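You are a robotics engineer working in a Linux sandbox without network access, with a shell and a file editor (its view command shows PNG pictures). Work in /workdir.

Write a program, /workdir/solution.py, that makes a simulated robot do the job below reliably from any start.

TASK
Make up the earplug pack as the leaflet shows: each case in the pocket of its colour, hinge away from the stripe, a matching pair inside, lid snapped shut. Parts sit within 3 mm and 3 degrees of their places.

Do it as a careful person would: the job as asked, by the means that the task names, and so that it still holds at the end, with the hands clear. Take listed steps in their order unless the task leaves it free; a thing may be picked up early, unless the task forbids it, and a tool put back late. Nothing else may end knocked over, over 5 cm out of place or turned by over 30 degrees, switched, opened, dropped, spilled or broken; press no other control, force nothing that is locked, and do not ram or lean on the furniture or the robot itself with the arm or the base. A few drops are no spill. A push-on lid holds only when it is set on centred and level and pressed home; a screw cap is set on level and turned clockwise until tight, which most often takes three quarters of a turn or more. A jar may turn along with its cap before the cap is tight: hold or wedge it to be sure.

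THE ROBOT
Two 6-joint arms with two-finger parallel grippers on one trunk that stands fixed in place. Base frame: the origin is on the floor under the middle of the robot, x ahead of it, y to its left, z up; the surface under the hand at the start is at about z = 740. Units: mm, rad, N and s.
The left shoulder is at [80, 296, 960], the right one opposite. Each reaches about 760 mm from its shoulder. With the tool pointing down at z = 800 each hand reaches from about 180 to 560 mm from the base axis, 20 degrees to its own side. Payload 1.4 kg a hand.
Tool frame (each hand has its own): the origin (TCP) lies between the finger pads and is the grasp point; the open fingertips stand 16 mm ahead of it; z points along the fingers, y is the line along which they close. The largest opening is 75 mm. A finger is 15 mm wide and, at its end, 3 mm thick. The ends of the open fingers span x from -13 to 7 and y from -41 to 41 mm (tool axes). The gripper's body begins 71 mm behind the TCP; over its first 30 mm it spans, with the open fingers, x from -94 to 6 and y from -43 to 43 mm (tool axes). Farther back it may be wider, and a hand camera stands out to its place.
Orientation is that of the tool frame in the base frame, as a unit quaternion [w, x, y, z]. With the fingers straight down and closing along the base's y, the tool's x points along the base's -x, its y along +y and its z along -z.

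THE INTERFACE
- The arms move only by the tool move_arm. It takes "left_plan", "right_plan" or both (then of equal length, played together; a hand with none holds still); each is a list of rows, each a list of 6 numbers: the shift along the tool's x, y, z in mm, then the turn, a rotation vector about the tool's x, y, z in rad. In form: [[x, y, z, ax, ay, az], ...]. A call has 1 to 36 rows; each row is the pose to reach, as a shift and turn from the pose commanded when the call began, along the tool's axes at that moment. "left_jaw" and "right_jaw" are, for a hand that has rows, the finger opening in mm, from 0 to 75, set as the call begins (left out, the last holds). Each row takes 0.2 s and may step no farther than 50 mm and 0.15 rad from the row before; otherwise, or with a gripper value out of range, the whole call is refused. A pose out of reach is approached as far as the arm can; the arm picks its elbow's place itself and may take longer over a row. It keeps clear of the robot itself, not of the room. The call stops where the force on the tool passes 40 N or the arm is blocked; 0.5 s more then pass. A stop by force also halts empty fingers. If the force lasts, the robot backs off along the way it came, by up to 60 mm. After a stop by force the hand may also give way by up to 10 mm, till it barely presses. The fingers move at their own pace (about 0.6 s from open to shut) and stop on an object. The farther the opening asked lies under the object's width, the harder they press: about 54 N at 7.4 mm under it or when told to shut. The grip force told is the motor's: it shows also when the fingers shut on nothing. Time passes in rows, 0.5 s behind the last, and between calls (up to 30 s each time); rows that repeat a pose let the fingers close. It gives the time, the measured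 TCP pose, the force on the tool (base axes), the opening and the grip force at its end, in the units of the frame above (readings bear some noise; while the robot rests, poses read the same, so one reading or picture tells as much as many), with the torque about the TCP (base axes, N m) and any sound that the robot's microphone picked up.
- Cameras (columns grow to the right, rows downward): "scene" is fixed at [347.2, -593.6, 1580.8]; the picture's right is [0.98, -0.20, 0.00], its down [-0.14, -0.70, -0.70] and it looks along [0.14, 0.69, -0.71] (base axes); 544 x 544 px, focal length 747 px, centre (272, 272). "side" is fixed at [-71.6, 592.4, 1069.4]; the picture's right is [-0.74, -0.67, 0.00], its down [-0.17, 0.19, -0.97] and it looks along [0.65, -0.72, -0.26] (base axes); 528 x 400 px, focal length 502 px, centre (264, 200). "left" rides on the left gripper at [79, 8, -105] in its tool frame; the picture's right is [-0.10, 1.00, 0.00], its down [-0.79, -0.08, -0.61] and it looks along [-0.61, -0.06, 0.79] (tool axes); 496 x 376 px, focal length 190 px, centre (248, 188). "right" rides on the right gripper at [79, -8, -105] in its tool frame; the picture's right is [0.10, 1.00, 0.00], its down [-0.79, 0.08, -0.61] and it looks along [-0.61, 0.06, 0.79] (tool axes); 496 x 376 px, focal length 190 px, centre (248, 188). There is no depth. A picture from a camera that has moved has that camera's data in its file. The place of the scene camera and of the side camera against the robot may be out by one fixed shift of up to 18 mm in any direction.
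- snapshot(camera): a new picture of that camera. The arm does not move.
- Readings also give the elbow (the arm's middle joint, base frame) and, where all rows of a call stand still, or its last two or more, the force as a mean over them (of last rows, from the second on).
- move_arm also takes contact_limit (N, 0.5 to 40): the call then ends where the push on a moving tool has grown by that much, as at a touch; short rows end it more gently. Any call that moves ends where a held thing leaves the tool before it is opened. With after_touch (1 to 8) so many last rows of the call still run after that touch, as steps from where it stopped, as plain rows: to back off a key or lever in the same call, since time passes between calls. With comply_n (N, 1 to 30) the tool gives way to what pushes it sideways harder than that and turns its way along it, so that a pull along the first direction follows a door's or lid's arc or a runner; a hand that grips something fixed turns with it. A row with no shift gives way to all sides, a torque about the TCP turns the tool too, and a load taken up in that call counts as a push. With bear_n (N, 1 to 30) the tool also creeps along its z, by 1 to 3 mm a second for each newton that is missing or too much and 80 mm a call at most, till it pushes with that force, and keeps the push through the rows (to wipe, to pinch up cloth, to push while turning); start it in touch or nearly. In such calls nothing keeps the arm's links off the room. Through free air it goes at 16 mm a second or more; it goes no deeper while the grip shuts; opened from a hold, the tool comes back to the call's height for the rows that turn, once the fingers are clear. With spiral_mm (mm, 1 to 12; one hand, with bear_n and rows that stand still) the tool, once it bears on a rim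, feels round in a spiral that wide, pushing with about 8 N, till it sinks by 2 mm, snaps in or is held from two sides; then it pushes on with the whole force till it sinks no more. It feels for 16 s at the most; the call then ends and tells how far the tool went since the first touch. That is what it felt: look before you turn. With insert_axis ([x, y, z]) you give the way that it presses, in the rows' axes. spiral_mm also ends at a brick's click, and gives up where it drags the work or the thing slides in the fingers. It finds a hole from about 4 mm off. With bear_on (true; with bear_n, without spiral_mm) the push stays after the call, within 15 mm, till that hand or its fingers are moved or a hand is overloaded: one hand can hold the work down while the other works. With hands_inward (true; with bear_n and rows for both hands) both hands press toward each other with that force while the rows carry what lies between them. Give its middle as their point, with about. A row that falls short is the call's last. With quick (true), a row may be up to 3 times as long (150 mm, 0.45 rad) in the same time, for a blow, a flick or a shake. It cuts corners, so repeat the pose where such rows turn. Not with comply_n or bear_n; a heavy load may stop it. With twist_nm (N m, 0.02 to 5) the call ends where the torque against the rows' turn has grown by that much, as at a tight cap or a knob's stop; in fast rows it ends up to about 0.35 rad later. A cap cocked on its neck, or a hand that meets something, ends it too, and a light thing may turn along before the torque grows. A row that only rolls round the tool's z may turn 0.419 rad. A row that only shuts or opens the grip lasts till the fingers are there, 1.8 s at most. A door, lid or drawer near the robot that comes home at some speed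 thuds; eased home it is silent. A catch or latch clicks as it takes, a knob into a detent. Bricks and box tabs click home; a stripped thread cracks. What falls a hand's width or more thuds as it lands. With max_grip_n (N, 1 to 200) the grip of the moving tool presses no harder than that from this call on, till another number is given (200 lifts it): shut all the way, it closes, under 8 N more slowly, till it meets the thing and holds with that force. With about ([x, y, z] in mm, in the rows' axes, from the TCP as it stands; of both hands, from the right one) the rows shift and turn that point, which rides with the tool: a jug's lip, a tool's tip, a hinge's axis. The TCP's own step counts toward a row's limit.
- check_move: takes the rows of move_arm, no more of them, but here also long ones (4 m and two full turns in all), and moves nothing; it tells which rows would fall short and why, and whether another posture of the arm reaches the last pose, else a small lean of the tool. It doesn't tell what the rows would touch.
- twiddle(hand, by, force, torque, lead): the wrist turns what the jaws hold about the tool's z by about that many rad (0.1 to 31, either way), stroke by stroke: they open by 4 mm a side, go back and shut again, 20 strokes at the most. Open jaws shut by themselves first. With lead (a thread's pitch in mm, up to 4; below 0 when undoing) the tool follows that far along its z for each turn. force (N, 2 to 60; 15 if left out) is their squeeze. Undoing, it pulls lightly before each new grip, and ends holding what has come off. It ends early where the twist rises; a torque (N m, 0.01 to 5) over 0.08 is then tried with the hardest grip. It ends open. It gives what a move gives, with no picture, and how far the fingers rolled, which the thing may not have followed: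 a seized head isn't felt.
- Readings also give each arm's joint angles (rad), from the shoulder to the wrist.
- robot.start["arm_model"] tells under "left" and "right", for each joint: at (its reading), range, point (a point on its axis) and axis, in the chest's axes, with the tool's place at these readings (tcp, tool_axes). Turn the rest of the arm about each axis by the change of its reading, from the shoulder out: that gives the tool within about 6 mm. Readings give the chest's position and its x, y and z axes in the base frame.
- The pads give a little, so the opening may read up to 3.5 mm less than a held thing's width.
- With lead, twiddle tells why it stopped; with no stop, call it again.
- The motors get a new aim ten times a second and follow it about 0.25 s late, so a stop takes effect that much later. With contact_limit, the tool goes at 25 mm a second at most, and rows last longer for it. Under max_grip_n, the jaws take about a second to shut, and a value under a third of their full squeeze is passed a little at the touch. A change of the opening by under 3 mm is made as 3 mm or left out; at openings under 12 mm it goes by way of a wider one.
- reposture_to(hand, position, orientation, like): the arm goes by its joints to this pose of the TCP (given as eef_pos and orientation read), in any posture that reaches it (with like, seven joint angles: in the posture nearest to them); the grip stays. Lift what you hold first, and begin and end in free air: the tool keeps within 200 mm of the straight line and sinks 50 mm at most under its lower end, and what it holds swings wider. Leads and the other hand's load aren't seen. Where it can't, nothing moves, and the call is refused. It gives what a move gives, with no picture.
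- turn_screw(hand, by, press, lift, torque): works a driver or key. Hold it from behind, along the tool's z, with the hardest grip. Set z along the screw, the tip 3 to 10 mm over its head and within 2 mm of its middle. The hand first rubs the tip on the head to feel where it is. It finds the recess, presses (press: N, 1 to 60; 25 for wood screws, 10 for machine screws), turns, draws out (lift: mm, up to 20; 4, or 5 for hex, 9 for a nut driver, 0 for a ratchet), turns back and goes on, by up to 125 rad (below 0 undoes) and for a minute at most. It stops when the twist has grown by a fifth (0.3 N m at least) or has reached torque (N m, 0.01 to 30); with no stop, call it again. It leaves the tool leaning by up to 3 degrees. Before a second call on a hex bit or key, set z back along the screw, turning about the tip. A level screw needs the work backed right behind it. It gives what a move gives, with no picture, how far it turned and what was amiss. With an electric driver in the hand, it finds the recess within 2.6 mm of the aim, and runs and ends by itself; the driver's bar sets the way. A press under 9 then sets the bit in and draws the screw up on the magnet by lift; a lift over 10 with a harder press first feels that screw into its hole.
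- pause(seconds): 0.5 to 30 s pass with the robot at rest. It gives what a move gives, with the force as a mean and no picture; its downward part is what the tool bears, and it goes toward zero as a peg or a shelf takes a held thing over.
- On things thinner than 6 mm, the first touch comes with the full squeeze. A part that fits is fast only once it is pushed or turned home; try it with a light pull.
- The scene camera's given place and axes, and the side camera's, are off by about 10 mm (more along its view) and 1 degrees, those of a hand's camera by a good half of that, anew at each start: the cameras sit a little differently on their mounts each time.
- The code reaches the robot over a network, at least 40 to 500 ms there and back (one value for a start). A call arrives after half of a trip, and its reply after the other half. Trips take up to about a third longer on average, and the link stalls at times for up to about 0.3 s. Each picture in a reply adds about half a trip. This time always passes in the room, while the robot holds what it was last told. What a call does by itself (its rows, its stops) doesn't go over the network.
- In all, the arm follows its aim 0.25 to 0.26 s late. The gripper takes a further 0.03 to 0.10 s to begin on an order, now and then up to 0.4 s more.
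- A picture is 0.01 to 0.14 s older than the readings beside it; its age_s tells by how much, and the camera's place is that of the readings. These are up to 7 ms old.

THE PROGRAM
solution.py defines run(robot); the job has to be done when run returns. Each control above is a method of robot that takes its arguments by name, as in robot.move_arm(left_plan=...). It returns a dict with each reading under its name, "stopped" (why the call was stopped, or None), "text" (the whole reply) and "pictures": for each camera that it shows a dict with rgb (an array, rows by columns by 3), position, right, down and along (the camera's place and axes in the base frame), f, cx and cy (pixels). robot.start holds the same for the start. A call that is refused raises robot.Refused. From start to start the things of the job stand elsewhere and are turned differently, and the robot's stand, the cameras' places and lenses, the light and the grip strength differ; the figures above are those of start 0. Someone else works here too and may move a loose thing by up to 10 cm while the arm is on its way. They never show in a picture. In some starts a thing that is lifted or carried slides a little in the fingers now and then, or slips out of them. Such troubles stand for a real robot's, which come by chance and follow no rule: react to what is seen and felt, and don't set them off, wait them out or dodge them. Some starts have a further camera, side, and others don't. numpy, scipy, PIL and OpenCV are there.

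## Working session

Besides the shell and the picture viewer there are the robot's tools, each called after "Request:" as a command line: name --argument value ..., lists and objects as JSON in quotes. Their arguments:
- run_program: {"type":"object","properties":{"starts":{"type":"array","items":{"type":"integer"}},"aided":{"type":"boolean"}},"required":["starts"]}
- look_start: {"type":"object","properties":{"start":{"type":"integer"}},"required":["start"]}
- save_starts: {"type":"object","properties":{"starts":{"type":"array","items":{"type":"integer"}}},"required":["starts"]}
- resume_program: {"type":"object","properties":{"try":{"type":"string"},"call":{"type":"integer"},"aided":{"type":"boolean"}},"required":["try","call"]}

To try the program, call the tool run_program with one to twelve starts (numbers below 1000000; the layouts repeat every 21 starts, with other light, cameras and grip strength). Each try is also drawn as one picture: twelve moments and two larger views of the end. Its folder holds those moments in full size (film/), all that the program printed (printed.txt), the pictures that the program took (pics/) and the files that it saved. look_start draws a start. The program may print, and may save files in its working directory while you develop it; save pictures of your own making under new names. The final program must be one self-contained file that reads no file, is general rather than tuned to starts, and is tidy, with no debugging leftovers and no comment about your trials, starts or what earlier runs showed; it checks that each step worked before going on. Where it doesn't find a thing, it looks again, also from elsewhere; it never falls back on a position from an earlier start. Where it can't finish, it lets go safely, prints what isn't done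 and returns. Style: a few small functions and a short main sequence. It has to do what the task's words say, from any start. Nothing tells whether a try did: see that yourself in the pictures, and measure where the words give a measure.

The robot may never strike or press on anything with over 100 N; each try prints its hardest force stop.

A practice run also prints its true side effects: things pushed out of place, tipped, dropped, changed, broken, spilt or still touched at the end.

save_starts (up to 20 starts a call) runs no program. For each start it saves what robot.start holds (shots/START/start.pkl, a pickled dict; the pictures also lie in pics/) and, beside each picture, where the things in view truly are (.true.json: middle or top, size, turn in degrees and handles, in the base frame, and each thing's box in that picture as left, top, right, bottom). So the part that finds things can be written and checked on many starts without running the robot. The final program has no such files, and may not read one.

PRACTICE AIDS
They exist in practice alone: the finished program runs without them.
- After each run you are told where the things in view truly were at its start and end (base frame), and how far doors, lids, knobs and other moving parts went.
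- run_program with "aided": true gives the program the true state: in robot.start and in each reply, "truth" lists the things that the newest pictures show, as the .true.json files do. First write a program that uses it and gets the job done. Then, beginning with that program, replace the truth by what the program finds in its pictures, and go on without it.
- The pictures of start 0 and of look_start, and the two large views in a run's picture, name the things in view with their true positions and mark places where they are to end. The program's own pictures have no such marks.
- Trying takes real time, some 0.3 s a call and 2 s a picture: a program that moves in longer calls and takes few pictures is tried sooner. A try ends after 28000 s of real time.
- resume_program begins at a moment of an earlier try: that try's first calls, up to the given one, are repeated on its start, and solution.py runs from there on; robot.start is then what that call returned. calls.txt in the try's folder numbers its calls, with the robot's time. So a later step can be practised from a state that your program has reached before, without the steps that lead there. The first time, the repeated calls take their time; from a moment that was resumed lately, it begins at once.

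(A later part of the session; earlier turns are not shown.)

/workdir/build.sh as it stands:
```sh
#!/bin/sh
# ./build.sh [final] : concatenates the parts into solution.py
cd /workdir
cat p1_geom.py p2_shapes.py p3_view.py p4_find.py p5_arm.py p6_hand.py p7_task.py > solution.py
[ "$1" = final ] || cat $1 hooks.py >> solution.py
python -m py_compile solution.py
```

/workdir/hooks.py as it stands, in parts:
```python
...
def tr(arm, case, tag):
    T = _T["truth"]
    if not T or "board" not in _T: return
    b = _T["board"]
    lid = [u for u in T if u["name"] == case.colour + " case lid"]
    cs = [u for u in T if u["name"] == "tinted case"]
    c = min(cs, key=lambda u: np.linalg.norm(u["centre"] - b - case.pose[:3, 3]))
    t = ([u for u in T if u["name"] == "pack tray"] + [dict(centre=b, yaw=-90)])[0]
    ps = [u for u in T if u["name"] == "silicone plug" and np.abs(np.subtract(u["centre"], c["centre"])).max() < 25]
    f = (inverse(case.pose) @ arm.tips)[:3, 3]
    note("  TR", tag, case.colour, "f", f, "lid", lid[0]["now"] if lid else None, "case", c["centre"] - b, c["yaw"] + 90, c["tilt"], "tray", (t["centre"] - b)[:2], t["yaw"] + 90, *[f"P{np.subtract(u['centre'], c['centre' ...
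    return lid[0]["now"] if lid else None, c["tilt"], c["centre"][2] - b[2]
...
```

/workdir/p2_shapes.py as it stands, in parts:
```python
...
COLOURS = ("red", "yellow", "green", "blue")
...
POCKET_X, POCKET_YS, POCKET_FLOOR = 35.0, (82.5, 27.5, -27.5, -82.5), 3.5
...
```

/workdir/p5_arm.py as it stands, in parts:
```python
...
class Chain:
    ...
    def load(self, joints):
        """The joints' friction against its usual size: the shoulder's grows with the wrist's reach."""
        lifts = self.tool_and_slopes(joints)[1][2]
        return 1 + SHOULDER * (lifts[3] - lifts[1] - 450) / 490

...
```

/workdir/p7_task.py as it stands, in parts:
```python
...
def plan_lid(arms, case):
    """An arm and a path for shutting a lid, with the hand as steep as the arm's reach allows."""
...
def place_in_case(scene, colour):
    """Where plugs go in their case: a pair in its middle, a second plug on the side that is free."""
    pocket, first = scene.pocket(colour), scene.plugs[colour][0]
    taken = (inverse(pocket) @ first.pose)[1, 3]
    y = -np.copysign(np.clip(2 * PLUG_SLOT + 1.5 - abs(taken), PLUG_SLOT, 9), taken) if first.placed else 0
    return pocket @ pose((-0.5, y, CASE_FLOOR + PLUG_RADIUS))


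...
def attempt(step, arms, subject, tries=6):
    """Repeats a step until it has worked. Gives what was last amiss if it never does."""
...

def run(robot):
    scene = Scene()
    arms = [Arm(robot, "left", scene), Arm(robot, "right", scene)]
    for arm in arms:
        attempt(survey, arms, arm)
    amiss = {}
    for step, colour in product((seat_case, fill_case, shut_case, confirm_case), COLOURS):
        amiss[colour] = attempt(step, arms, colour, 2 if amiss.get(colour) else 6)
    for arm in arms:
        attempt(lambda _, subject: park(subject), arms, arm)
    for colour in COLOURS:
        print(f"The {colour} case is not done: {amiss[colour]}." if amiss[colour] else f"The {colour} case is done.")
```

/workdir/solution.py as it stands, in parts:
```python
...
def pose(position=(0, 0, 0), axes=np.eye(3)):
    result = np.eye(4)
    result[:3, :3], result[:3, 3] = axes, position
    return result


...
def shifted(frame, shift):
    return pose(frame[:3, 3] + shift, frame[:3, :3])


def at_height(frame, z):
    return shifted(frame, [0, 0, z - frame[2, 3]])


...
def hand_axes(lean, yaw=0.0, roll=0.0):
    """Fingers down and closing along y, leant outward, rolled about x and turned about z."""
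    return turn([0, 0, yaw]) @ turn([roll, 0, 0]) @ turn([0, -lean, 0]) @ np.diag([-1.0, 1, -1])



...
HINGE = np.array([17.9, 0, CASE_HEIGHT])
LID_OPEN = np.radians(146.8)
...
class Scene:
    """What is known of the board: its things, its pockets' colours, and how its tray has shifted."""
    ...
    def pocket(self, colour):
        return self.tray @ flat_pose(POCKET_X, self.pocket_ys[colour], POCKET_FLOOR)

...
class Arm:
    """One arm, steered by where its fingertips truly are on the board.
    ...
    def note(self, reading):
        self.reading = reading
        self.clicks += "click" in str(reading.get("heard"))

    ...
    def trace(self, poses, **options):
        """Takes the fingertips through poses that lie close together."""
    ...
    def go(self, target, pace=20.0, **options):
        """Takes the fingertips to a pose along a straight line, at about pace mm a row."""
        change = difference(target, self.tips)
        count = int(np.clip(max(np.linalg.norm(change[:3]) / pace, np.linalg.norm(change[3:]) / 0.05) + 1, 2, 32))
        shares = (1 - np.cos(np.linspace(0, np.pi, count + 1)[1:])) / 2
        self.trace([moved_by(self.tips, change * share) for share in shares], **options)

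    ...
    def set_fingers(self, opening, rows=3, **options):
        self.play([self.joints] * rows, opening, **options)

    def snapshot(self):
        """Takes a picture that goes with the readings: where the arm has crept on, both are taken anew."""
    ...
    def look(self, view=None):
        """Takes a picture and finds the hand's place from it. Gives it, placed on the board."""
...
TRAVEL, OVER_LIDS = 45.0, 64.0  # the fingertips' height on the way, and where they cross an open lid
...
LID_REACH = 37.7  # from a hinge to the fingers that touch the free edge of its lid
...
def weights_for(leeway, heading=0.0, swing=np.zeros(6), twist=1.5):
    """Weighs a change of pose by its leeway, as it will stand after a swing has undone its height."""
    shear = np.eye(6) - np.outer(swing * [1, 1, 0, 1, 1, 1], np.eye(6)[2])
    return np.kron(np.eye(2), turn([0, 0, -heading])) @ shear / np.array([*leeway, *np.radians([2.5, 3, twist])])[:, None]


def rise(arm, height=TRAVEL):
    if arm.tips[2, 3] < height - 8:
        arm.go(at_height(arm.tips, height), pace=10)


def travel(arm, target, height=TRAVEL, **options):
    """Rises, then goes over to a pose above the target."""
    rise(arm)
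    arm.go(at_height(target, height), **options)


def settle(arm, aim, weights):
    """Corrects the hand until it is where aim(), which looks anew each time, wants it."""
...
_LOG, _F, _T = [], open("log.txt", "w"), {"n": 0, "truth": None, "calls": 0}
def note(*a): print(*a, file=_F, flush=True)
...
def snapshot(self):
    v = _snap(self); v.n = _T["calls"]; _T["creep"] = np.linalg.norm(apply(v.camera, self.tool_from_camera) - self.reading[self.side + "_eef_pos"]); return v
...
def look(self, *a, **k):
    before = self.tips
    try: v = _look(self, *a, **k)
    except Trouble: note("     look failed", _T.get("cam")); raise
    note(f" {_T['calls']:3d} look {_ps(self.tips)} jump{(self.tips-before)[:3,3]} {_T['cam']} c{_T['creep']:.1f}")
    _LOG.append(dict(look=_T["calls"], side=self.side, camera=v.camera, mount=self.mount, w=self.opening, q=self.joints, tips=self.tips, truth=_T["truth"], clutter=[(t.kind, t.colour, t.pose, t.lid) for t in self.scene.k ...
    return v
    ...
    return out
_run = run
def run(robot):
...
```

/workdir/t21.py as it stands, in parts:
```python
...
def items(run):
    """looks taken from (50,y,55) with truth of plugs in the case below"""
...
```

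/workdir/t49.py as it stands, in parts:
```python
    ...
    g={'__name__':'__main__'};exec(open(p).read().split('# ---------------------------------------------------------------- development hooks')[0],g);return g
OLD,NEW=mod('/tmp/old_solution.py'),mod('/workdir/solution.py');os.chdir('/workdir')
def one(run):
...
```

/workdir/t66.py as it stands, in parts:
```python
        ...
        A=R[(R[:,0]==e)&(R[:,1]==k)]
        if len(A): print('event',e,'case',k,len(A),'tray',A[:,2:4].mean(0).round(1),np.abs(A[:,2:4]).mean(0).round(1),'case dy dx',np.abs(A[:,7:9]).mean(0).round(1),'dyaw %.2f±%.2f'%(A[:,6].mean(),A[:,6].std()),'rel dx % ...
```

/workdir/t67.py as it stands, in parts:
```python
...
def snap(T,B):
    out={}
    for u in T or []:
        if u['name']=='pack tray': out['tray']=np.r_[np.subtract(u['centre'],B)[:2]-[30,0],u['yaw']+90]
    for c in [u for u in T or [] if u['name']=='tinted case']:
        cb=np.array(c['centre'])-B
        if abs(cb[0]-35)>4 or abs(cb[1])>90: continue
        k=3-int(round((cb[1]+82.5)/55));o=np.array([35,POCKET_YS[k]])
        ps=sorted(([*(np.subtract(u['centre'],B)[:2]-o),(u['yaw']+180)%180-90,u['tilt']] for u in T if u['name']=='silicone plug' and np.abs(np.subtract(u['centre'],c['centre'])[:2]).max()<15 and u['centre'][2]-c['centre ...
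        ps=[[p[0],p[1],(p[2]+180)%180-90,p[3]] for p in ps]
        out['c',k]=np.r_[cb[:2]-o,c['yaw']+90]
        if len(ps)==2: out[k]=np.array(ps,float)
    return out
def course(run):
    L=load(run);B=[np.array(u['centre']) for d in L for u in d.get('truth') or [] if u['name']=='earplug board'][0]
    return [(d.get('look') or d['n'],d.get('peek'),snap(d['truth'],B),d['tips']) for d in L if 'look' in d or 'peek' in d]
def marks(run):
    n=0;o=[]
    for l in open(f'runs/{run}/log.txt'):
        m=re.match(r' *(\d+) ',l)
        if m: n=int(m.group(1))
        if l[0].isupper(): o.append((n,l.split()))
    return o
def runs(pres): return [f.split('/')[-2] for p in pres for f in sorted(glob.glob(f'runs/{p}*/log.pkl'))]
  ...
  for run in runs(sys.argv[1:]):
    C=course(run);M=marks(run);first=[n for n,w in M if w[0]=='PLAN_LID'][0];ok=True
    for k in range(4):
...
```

```bash
cd /workdir; sed -i '/ps=\[\[p\[0\],p\[1\],(p\[2\]+180)/d' t67.py; python t67.py 046 | tail -3;  python t67.py 046 | grep -c BAD; cat > t68.py <<'E'
from t67 import *
R={}
for run in runs(sys.argv[1:]):
    C=course(run);M=marks(run)
    for n0,w in M:
        if w[0]!='PLAN_LID': continue
        k=COLOURS.index(w[1]);cur={};line=[]
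        for n,tag,s,t in C:
            if n>n0 and tag and tag!='over' and k in cur and k in s:
                d=s[k]-cur[k];dc=s['c',k]-cur['c',k];rolled=(np.abs(d[:,3])>20)
                R.setdefault(tag,[]).append((*dc,*d[:,0]-dc[0],*d[:,2],rolled.sum()))
                line.append(f"{tag[:5]} y{t[1,3]-POCKET_YS[k]:.1f} c{dc[:2].astype(int)}"+(f" a{d[:,2].astype(int)}" if d[:,2].any() else '')+(f" ROLL{s[k][:,3].astype(int)}" if rolled.any() else ''))
            cur.update(s)
            if n>n0 and tag=='left': break
        if any('ROLL' in l for l in line) or '-v' in os.environ.get('V',''): print(run[-4:],k,' | '.join(line))
for t,A in R.items():
    A=np.array(A);print(t,len(A),'case',A[:,:2].mean(0).round(1),np.abs(A[:,:2]).mean(0).round(1),'rel x %.2f±%.2f'%(A[:,3:5].mean(),A[:,3:5].std()),'yaw %.2f±%.2f'%(A[:,5:7].mean(),A[:,5:7].std()),'rolls',A[:,7].sum())
E
python t68.py 046
```

```text
release x -2.0±0.9 y [ 6.17 -5.62] [1.01 0.98] yaw -0.1±0.6 rolled 4 case [-1.02  0.17 -0.03] [0.79 0.61 0.42]
before lids x -1.9±0.9 y [ 6.17 -5.65] [1.01 0.99] yaw 0.0±0.7 rolled 4 case [-1.02  0.17 -0.03] [0.79 0.61 0.42]
end x -1.5±1.2 y [ 6.   -6.92] [1.57 1.66] yaw 1.0±1.5 rolled 13 case [-0.68 -0.15  0.  ] [0.79 0.79 0.  ]
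16
1061 1 touch y1.7 c[-1  0] a[-1  0] | up y-0.4 c[0 0] a[ 0 -2] ROLL[1 1] | over  y1.3 c[0 0] a[1 1] | flat y1.2 c[ 2 -1] | press y2.3 c[0 0] | left y2.1 c[0 0]
1061 3 touch y1.3 c[-1  0] a[1 0] | up y0.6 c[0 0] a[1 0] ROLL[ 0 45] | over  y-0.2 c[ 0 -1] | flat y-0.2 c[2 2] | press y-0.6 c[0 0] | left y-0.2 c[0 0]
1062 0 touch y-1.5 c[-1  0] | up y-2.3 c[0 0] | over  y-0.3 c[0 0] a[1 1] ROLL[22 29] | flat y-1.2 c[1 0] ROLL[ 0 30] | press y-0.1 c[0 0] | left y-3.9 c[0 0]
1062 1 touch y0.8 c[0 0] a[1 1] ROLL[ 0 45] | up y-1.0 c[0 0] | over  y-1.1 c[0 0] | flat y1.2 c[0 0] | press y0.5 c[0 0] | left y-2.0 c[0 0]
1063 0 touch y-0.4 c[0 0] a[-1 -1] | up y0.5 c[ 0 -1] a[1 1] ROLL[45  0] | over  y-0.5 c[0 0] | flat y-0.1 c[2 0] a[1 1] | press y0.2 c[0 0] a[-1  0] | left y-1.1 c[0 0] a[1 0]
1063 1 touch y0.0 c[ 0 -1] | up y-0.7 c[0 0] a[1 1] ROLL[ 0 45] | over  y-0.2 c[0 0] a[1 0] | flat y-0.9 c[2 0] | press y-0.4 c[0 0] | left y-1.2 c[0 0]
1066 1 touch y0.2 c[-2  0] a[0 1] ROLL[45  0] | up y0.4 c[0 0] | over  y2.3 c[0 0] | flat y0.0 c[2 0] | press y0.3 c[0 0] | left y-0.5 c[0 0]
touch 33 case [-0.8 -0.1] [0.9 0.2] rel x 0.36±0.59 yaw -0.20±0.80 rolls 2.0
up 33 case [-0.1  0.1] [0.1 0.2] rel x 0.08±0.32 yaw 0.29±0.81 rolls 4.0
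over top 33 case [ 0. -0.] [0.  0.2] rel x -0.03±0.35 yaw 0.33±0.68 rolls 2.0
flat 33 case [ 1.3 -0.1] [1.3 0.4] rel x -0.18±0.39 yaw 0.08±0.32 rolls 1.0
pressed 41 case [-0.1 -0. ] [0.1 0. ] rel x 0.02±0.38 yaw -0.02±0.15 rolls 0.0
left 41 case [ 0.1 -0. ] [0.1 0. ] rel x -0.02±0.44 yaw 0.00±0.16 rolls 0.0
swept 8 case [ 0.8 -0.2] [0.8 0.5] rel x -0.19±0.53 yaw 0.56±1.12 rolls 0.0
```

```bash
cd /workdir; cat > t69.py <<'E'
from t67 import *
for run in runs(sys.argv[1:])[:3]:
    L=load(run);M=marks(run);B=[np.array(u['centre']) for d in L for u in d.get('truth') or [] if u['name']=='earplug board'][0]
    for n0,w in M:
        if w[0]!='PLAN_LID': continue
        k=COLOURS.index(w[1]);o=[]
        for d in [d for d in L if 'peek' in d and d['n']>n0][:7]:
            T=d['truth'];c=[u for u in T if u['name']=='tinted case' and abs(u['centre'][1]-B[1]-POCKET_YS[k])<5];l=[u for u in T if u['name']==w[1]+' case lid']
            h=np.array(l[0]['pivot'])-B if l else np.zeros(3);t=d['tips'][:3,3]-h
            o.append(f"{d['peek'][:4]} L{l[0]['now'] if l else -1:.0f} h{h[0]:.0f},{h[2]:.0f} t{c[0]['tilt'] if c else '?'} f{t[0]:.0f},{t[2]:.0f}")
            if d['peek']=='left': break
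        print(run[-4:],k,' | '.join(o[1:-2]))
E
python t69.py 046; python - <<'E'
import pickle
L=pickle.load(open('/workdir/runs/046_start1061/log.pkl','rb'))
d=[d for d in L if d.get('peek')=='up'][0]
for u in d['truth']:
    if 'lid' in u['name'] or 'case' in u['name']: print(u)
E
```

```text
1061 0 touc L121 h51,14 t0 f30,19 | up L86 h51,14 t0 f12,28 | over L31 h51,14 t0 f-14,19 | flat L-0 h53,14 t0 f-22,8
1061 1 touc L119 h51,14 t0 f30,21 | up L83 h51,14 t1 f10,30 | over L29 h51,14 t0 f-15,18 | flat L2 h53,14 t0 f-23,8
1061 2 touc L119 h51,14 t0 f30,22 | up L82 h51,14 t0 f9,31 | over L26 h51,14 t0 f-16,17 | flat L3 h51,14 t0 f-22,9
1061 3 touc L118 h51,14 t0 f30,21 | up L76 h51,14 t0 f7,28 | over L22 h51,14 t0 f-17,16 | flat L2 h53,14 t0 f-23,9
1062 0 touc L133 h51,14 t0 f31,19 | up L99 h51,14 t0 f14,32 | over L42 h51,14 t0 f-11,20 | flat L4 h52,14 t0 f-21,10
1062 1 touc L145 h51,14 t0 f31,20 | up L144 h51,14 t0 f8,27 | over L144 h51,14 t0 f-16,20 | flat L144 h51,14 t0 f-23,7
1062 1 touc L119 h51,14 t0 f32,19 | up L77 h51,14 t0 f9,27 | over L29 h51,14 t0 f-15,19 | flat L-0 h53,14 t0 f-23,9
1062 2 touc L122 h51,14 t0 f31,21 | up L80 h51,14 t0 f7,30 | over L26 h51,14 t0 f-16,17 | flat L2 h51,14 t0 f-21,8
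1062 3 touc L122 h51,14 t0 f30,20 | up L90 h51,14 t0 f13,30 | over L26 h51,14 t0 f-16,17 | flat L2 h51,14 t0 f-22,8
1063 0 touc L121 h51,14 t0 f30,21 | up L80 h51,14 t0 f10,27 | over L32 h51,14 t0 f-14,21 | flat L2 h53,14 t0 f-23,10
1063 1 touc L121 h51,14 t0 f30,20 | up L80 h51,14 t0 f8,27 | over L29 h51,14 t0 f-16,18 | flat L2 h53,14 t0 f-23,9
1063 2 touc L118 h51,14 t0 f30,21 | up L77 h51,14 t0 f8,30 | over L21 h51,14 t0 f-17,16 | flat L2 h51,14 t0 f-20,10
1063 3 touc L116 h51,14 t0 f29,19 | up L72 h51,14 t0 f6,24 | over L25 h51,14 t0 f-16,16 | flat L2 h53,14 t0 f-22,8
{'name': 'tinted case', 'centre': [543.0, 114.0, 760.0], 'size': [35.0, 35.0, 10.0], 'yaw': -90.0, 'tilt': 0, 'foot_top_z': [755.0, 765.0]}
{'name': 'tinted case', 'centre': [544.0, 58.0, 760.0], 'size': [35.0, 35.0, 10.0], 'yaw': -90.0, 'tilt': 0, 'foot_top_z': [755.0, 765.0]}
{'name': 'tinted case', 'centre': [543.0, 4.0, 760.0], 'size': [35.0, 35.0, 10.0], 'yaw': -90.0, 'tilt': 0, 'foot_top_z': [755.0, 765.0]}
{'name': 'tinted case', 'centre': [544.0, -52.0, 760.0], 'size': [35.0, 35.0, 10.0], 'yaw': -91.0, 'tilt': 0, 'foot_top_z': [755.0, 765.0]}
{'name': 'red case lid', 'centre': [565.0, 114.0, 784.0], 'handles': [[560.0, 114.0, 802.0]], 'moves': 'turns', 'axis': [0.01, 1.0, 0.0], 'pivot': [561.0, 114.0, 765.0], 'now': 85.9, 'shut_open': [0.0, 170.0]}
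{'name': 'yellow case lid', 'centre': [580.0, 58.0, 771.0], 'handles': [[594.0, 58.0, 783.0]], 'moves': 'turns', 'axis': [0.0, 1.0, 0.0], 'pivot': [562.0, 58.0, 765.0], 'now': 148.3, 'shut_open': [0.0, 170.0]}
{'name': 'green case lid', 'centre': [579.0, 4.0, 771.0], 'handles': [[593.0, 4.0, 784.0]], 'moves': 'turns', 'axis': [0.0, 1.0, 0.0], 'pivot': [561.0, 4.0, 765.0], 'now': 147.7, 'shut_open': [0.0, 170.0]}
```

```bash
cd /workdir; sed -i 's/pose((-0.5, y, CASE_FLOOR/pose((0.5, y, CASE_FLOOR/' p7_task.py; cat > e25.py <<'E'
# lid sweep variants: forward to about 30 degrees, truth, back again
VARIANTS = {"A": {}, "D": dict(pre=6), "E": dict(pre=1.8), "B": dict(rate=0.5), "C": dict(rate=2), "F": dict(opening=0), "G": dict(opening=19), "H": dict(rate=0.28)}
def vpath(case, lean, pre=3.5, rate=1, opening=14):
    outward = np.exp(1j * lean)
    run_up = LID_REACH * np.exp(1j * (np.pi - LID_OPEN)) + outward * np.array([7 - 19j, 6 - 16j, 4.5 - 13j, 2.5 - 9.5j, -5.5j, -3 - 1.5j])
    sweep = (LID_REACH - pre) * np.exp(1j * np.linspace(np.radians(39), lean + np.radians(81), 14)) - 2
    tips = np.append(run_up, sweep) - 10j * outward
    carry_on = abs(tips[-1] + 2) * np.exp(1j * np.linspace(np.angle(tips[-1] + 2), np.radians(162), 8)[1:]) - 2
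    tips = np.append(tips, carry_on)[:22]
    s = np.linspace(0, 21, int(21 * rate) + 1)
    tips = np.interp(s, np.arange(22), tips.real) + 1j * np.interp(s, np.arange(22), tips.imag)
    return [case.pose @ pose(HINGE + (tip.real, 0, tip.imag), hand_axes(lean)) for tip in tips]
def peek(arm, tag, **k):
    arm.robot.snapshot(camera=arm.side)
    _LOG.append(dict(peek=tag, n=_T["calls"], truth=_T["truth"], tips=arm.tips, **k))
def run(robot):
    scene = Scene()
    arms = [Arm(robot, "left", scene), Arm(robot, "right", scene)]
    for arm in arms: attempt(survey, arms, arm)
    for step, colour in product((seat_case, fill_case), COLOURS): attempt(step, arms, colour)
    count = int(robot.start["left_eef_pos"][0] * 10 + robot.start["right_eef_pos"][1] * 10); names = list(VARIANTS)
    for k, colour in enumerate(COLOURS):
        case = scene.cases[colour]; case.pose = scene.pocket(colour)
        arm, path = plan_lid(arms, case); lean = np.arctan2(path[0][0, 2], -path[0][2, 2])
        rise(arm, OVER_LIDS + 3); travel(arm, path[0], OVER_LIDS, opening=14)
        try:
            arm.look(); arm.go(shifted(path[0], [1, 0, 10]), pace=8); arm.look(); arm.go(path[0], pace=4)
            for rep in range(6):
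                count += 1; name = names[count % len(names)]; V = VARIANTS[name]
                if abs(arm.opening - V.get("opening", 14)) > 2: arm.set_fingers(V.get("opening", 14))
                settle(arm, lambda: (arm.look(), path[0])[1], weights_for((2, 2, 2)))
                p = vpath(case, lean, **V)
                peek(arm, "before", k=k, name=name)
                arm.trace(p[1:], touching=True); peek(arm, "after", k=k, name=name)
                arm.trace(vpath(case, lean, pre=V.get("pre", 3.5))[-2::-1], touching=True)
        except Trouble as e: note("TROUBLE in reps", e)
        arm.go(at_height(shifted(path[0], [1, 0, 0]), OVER_LIDS), pace=8)
        arm.go(shifted(arm.tips, [-60, 0, 0])); arm.look(); peek(arm, "end", k=k, name="")
E
./build.sh e25.py; python - <<'E'
import re
s=open('/workdir/solution.py').read()
print(s.count('def run('), s.index('VARIANTS')<s.index('_run = run'))
E
```

```text
3 True
```

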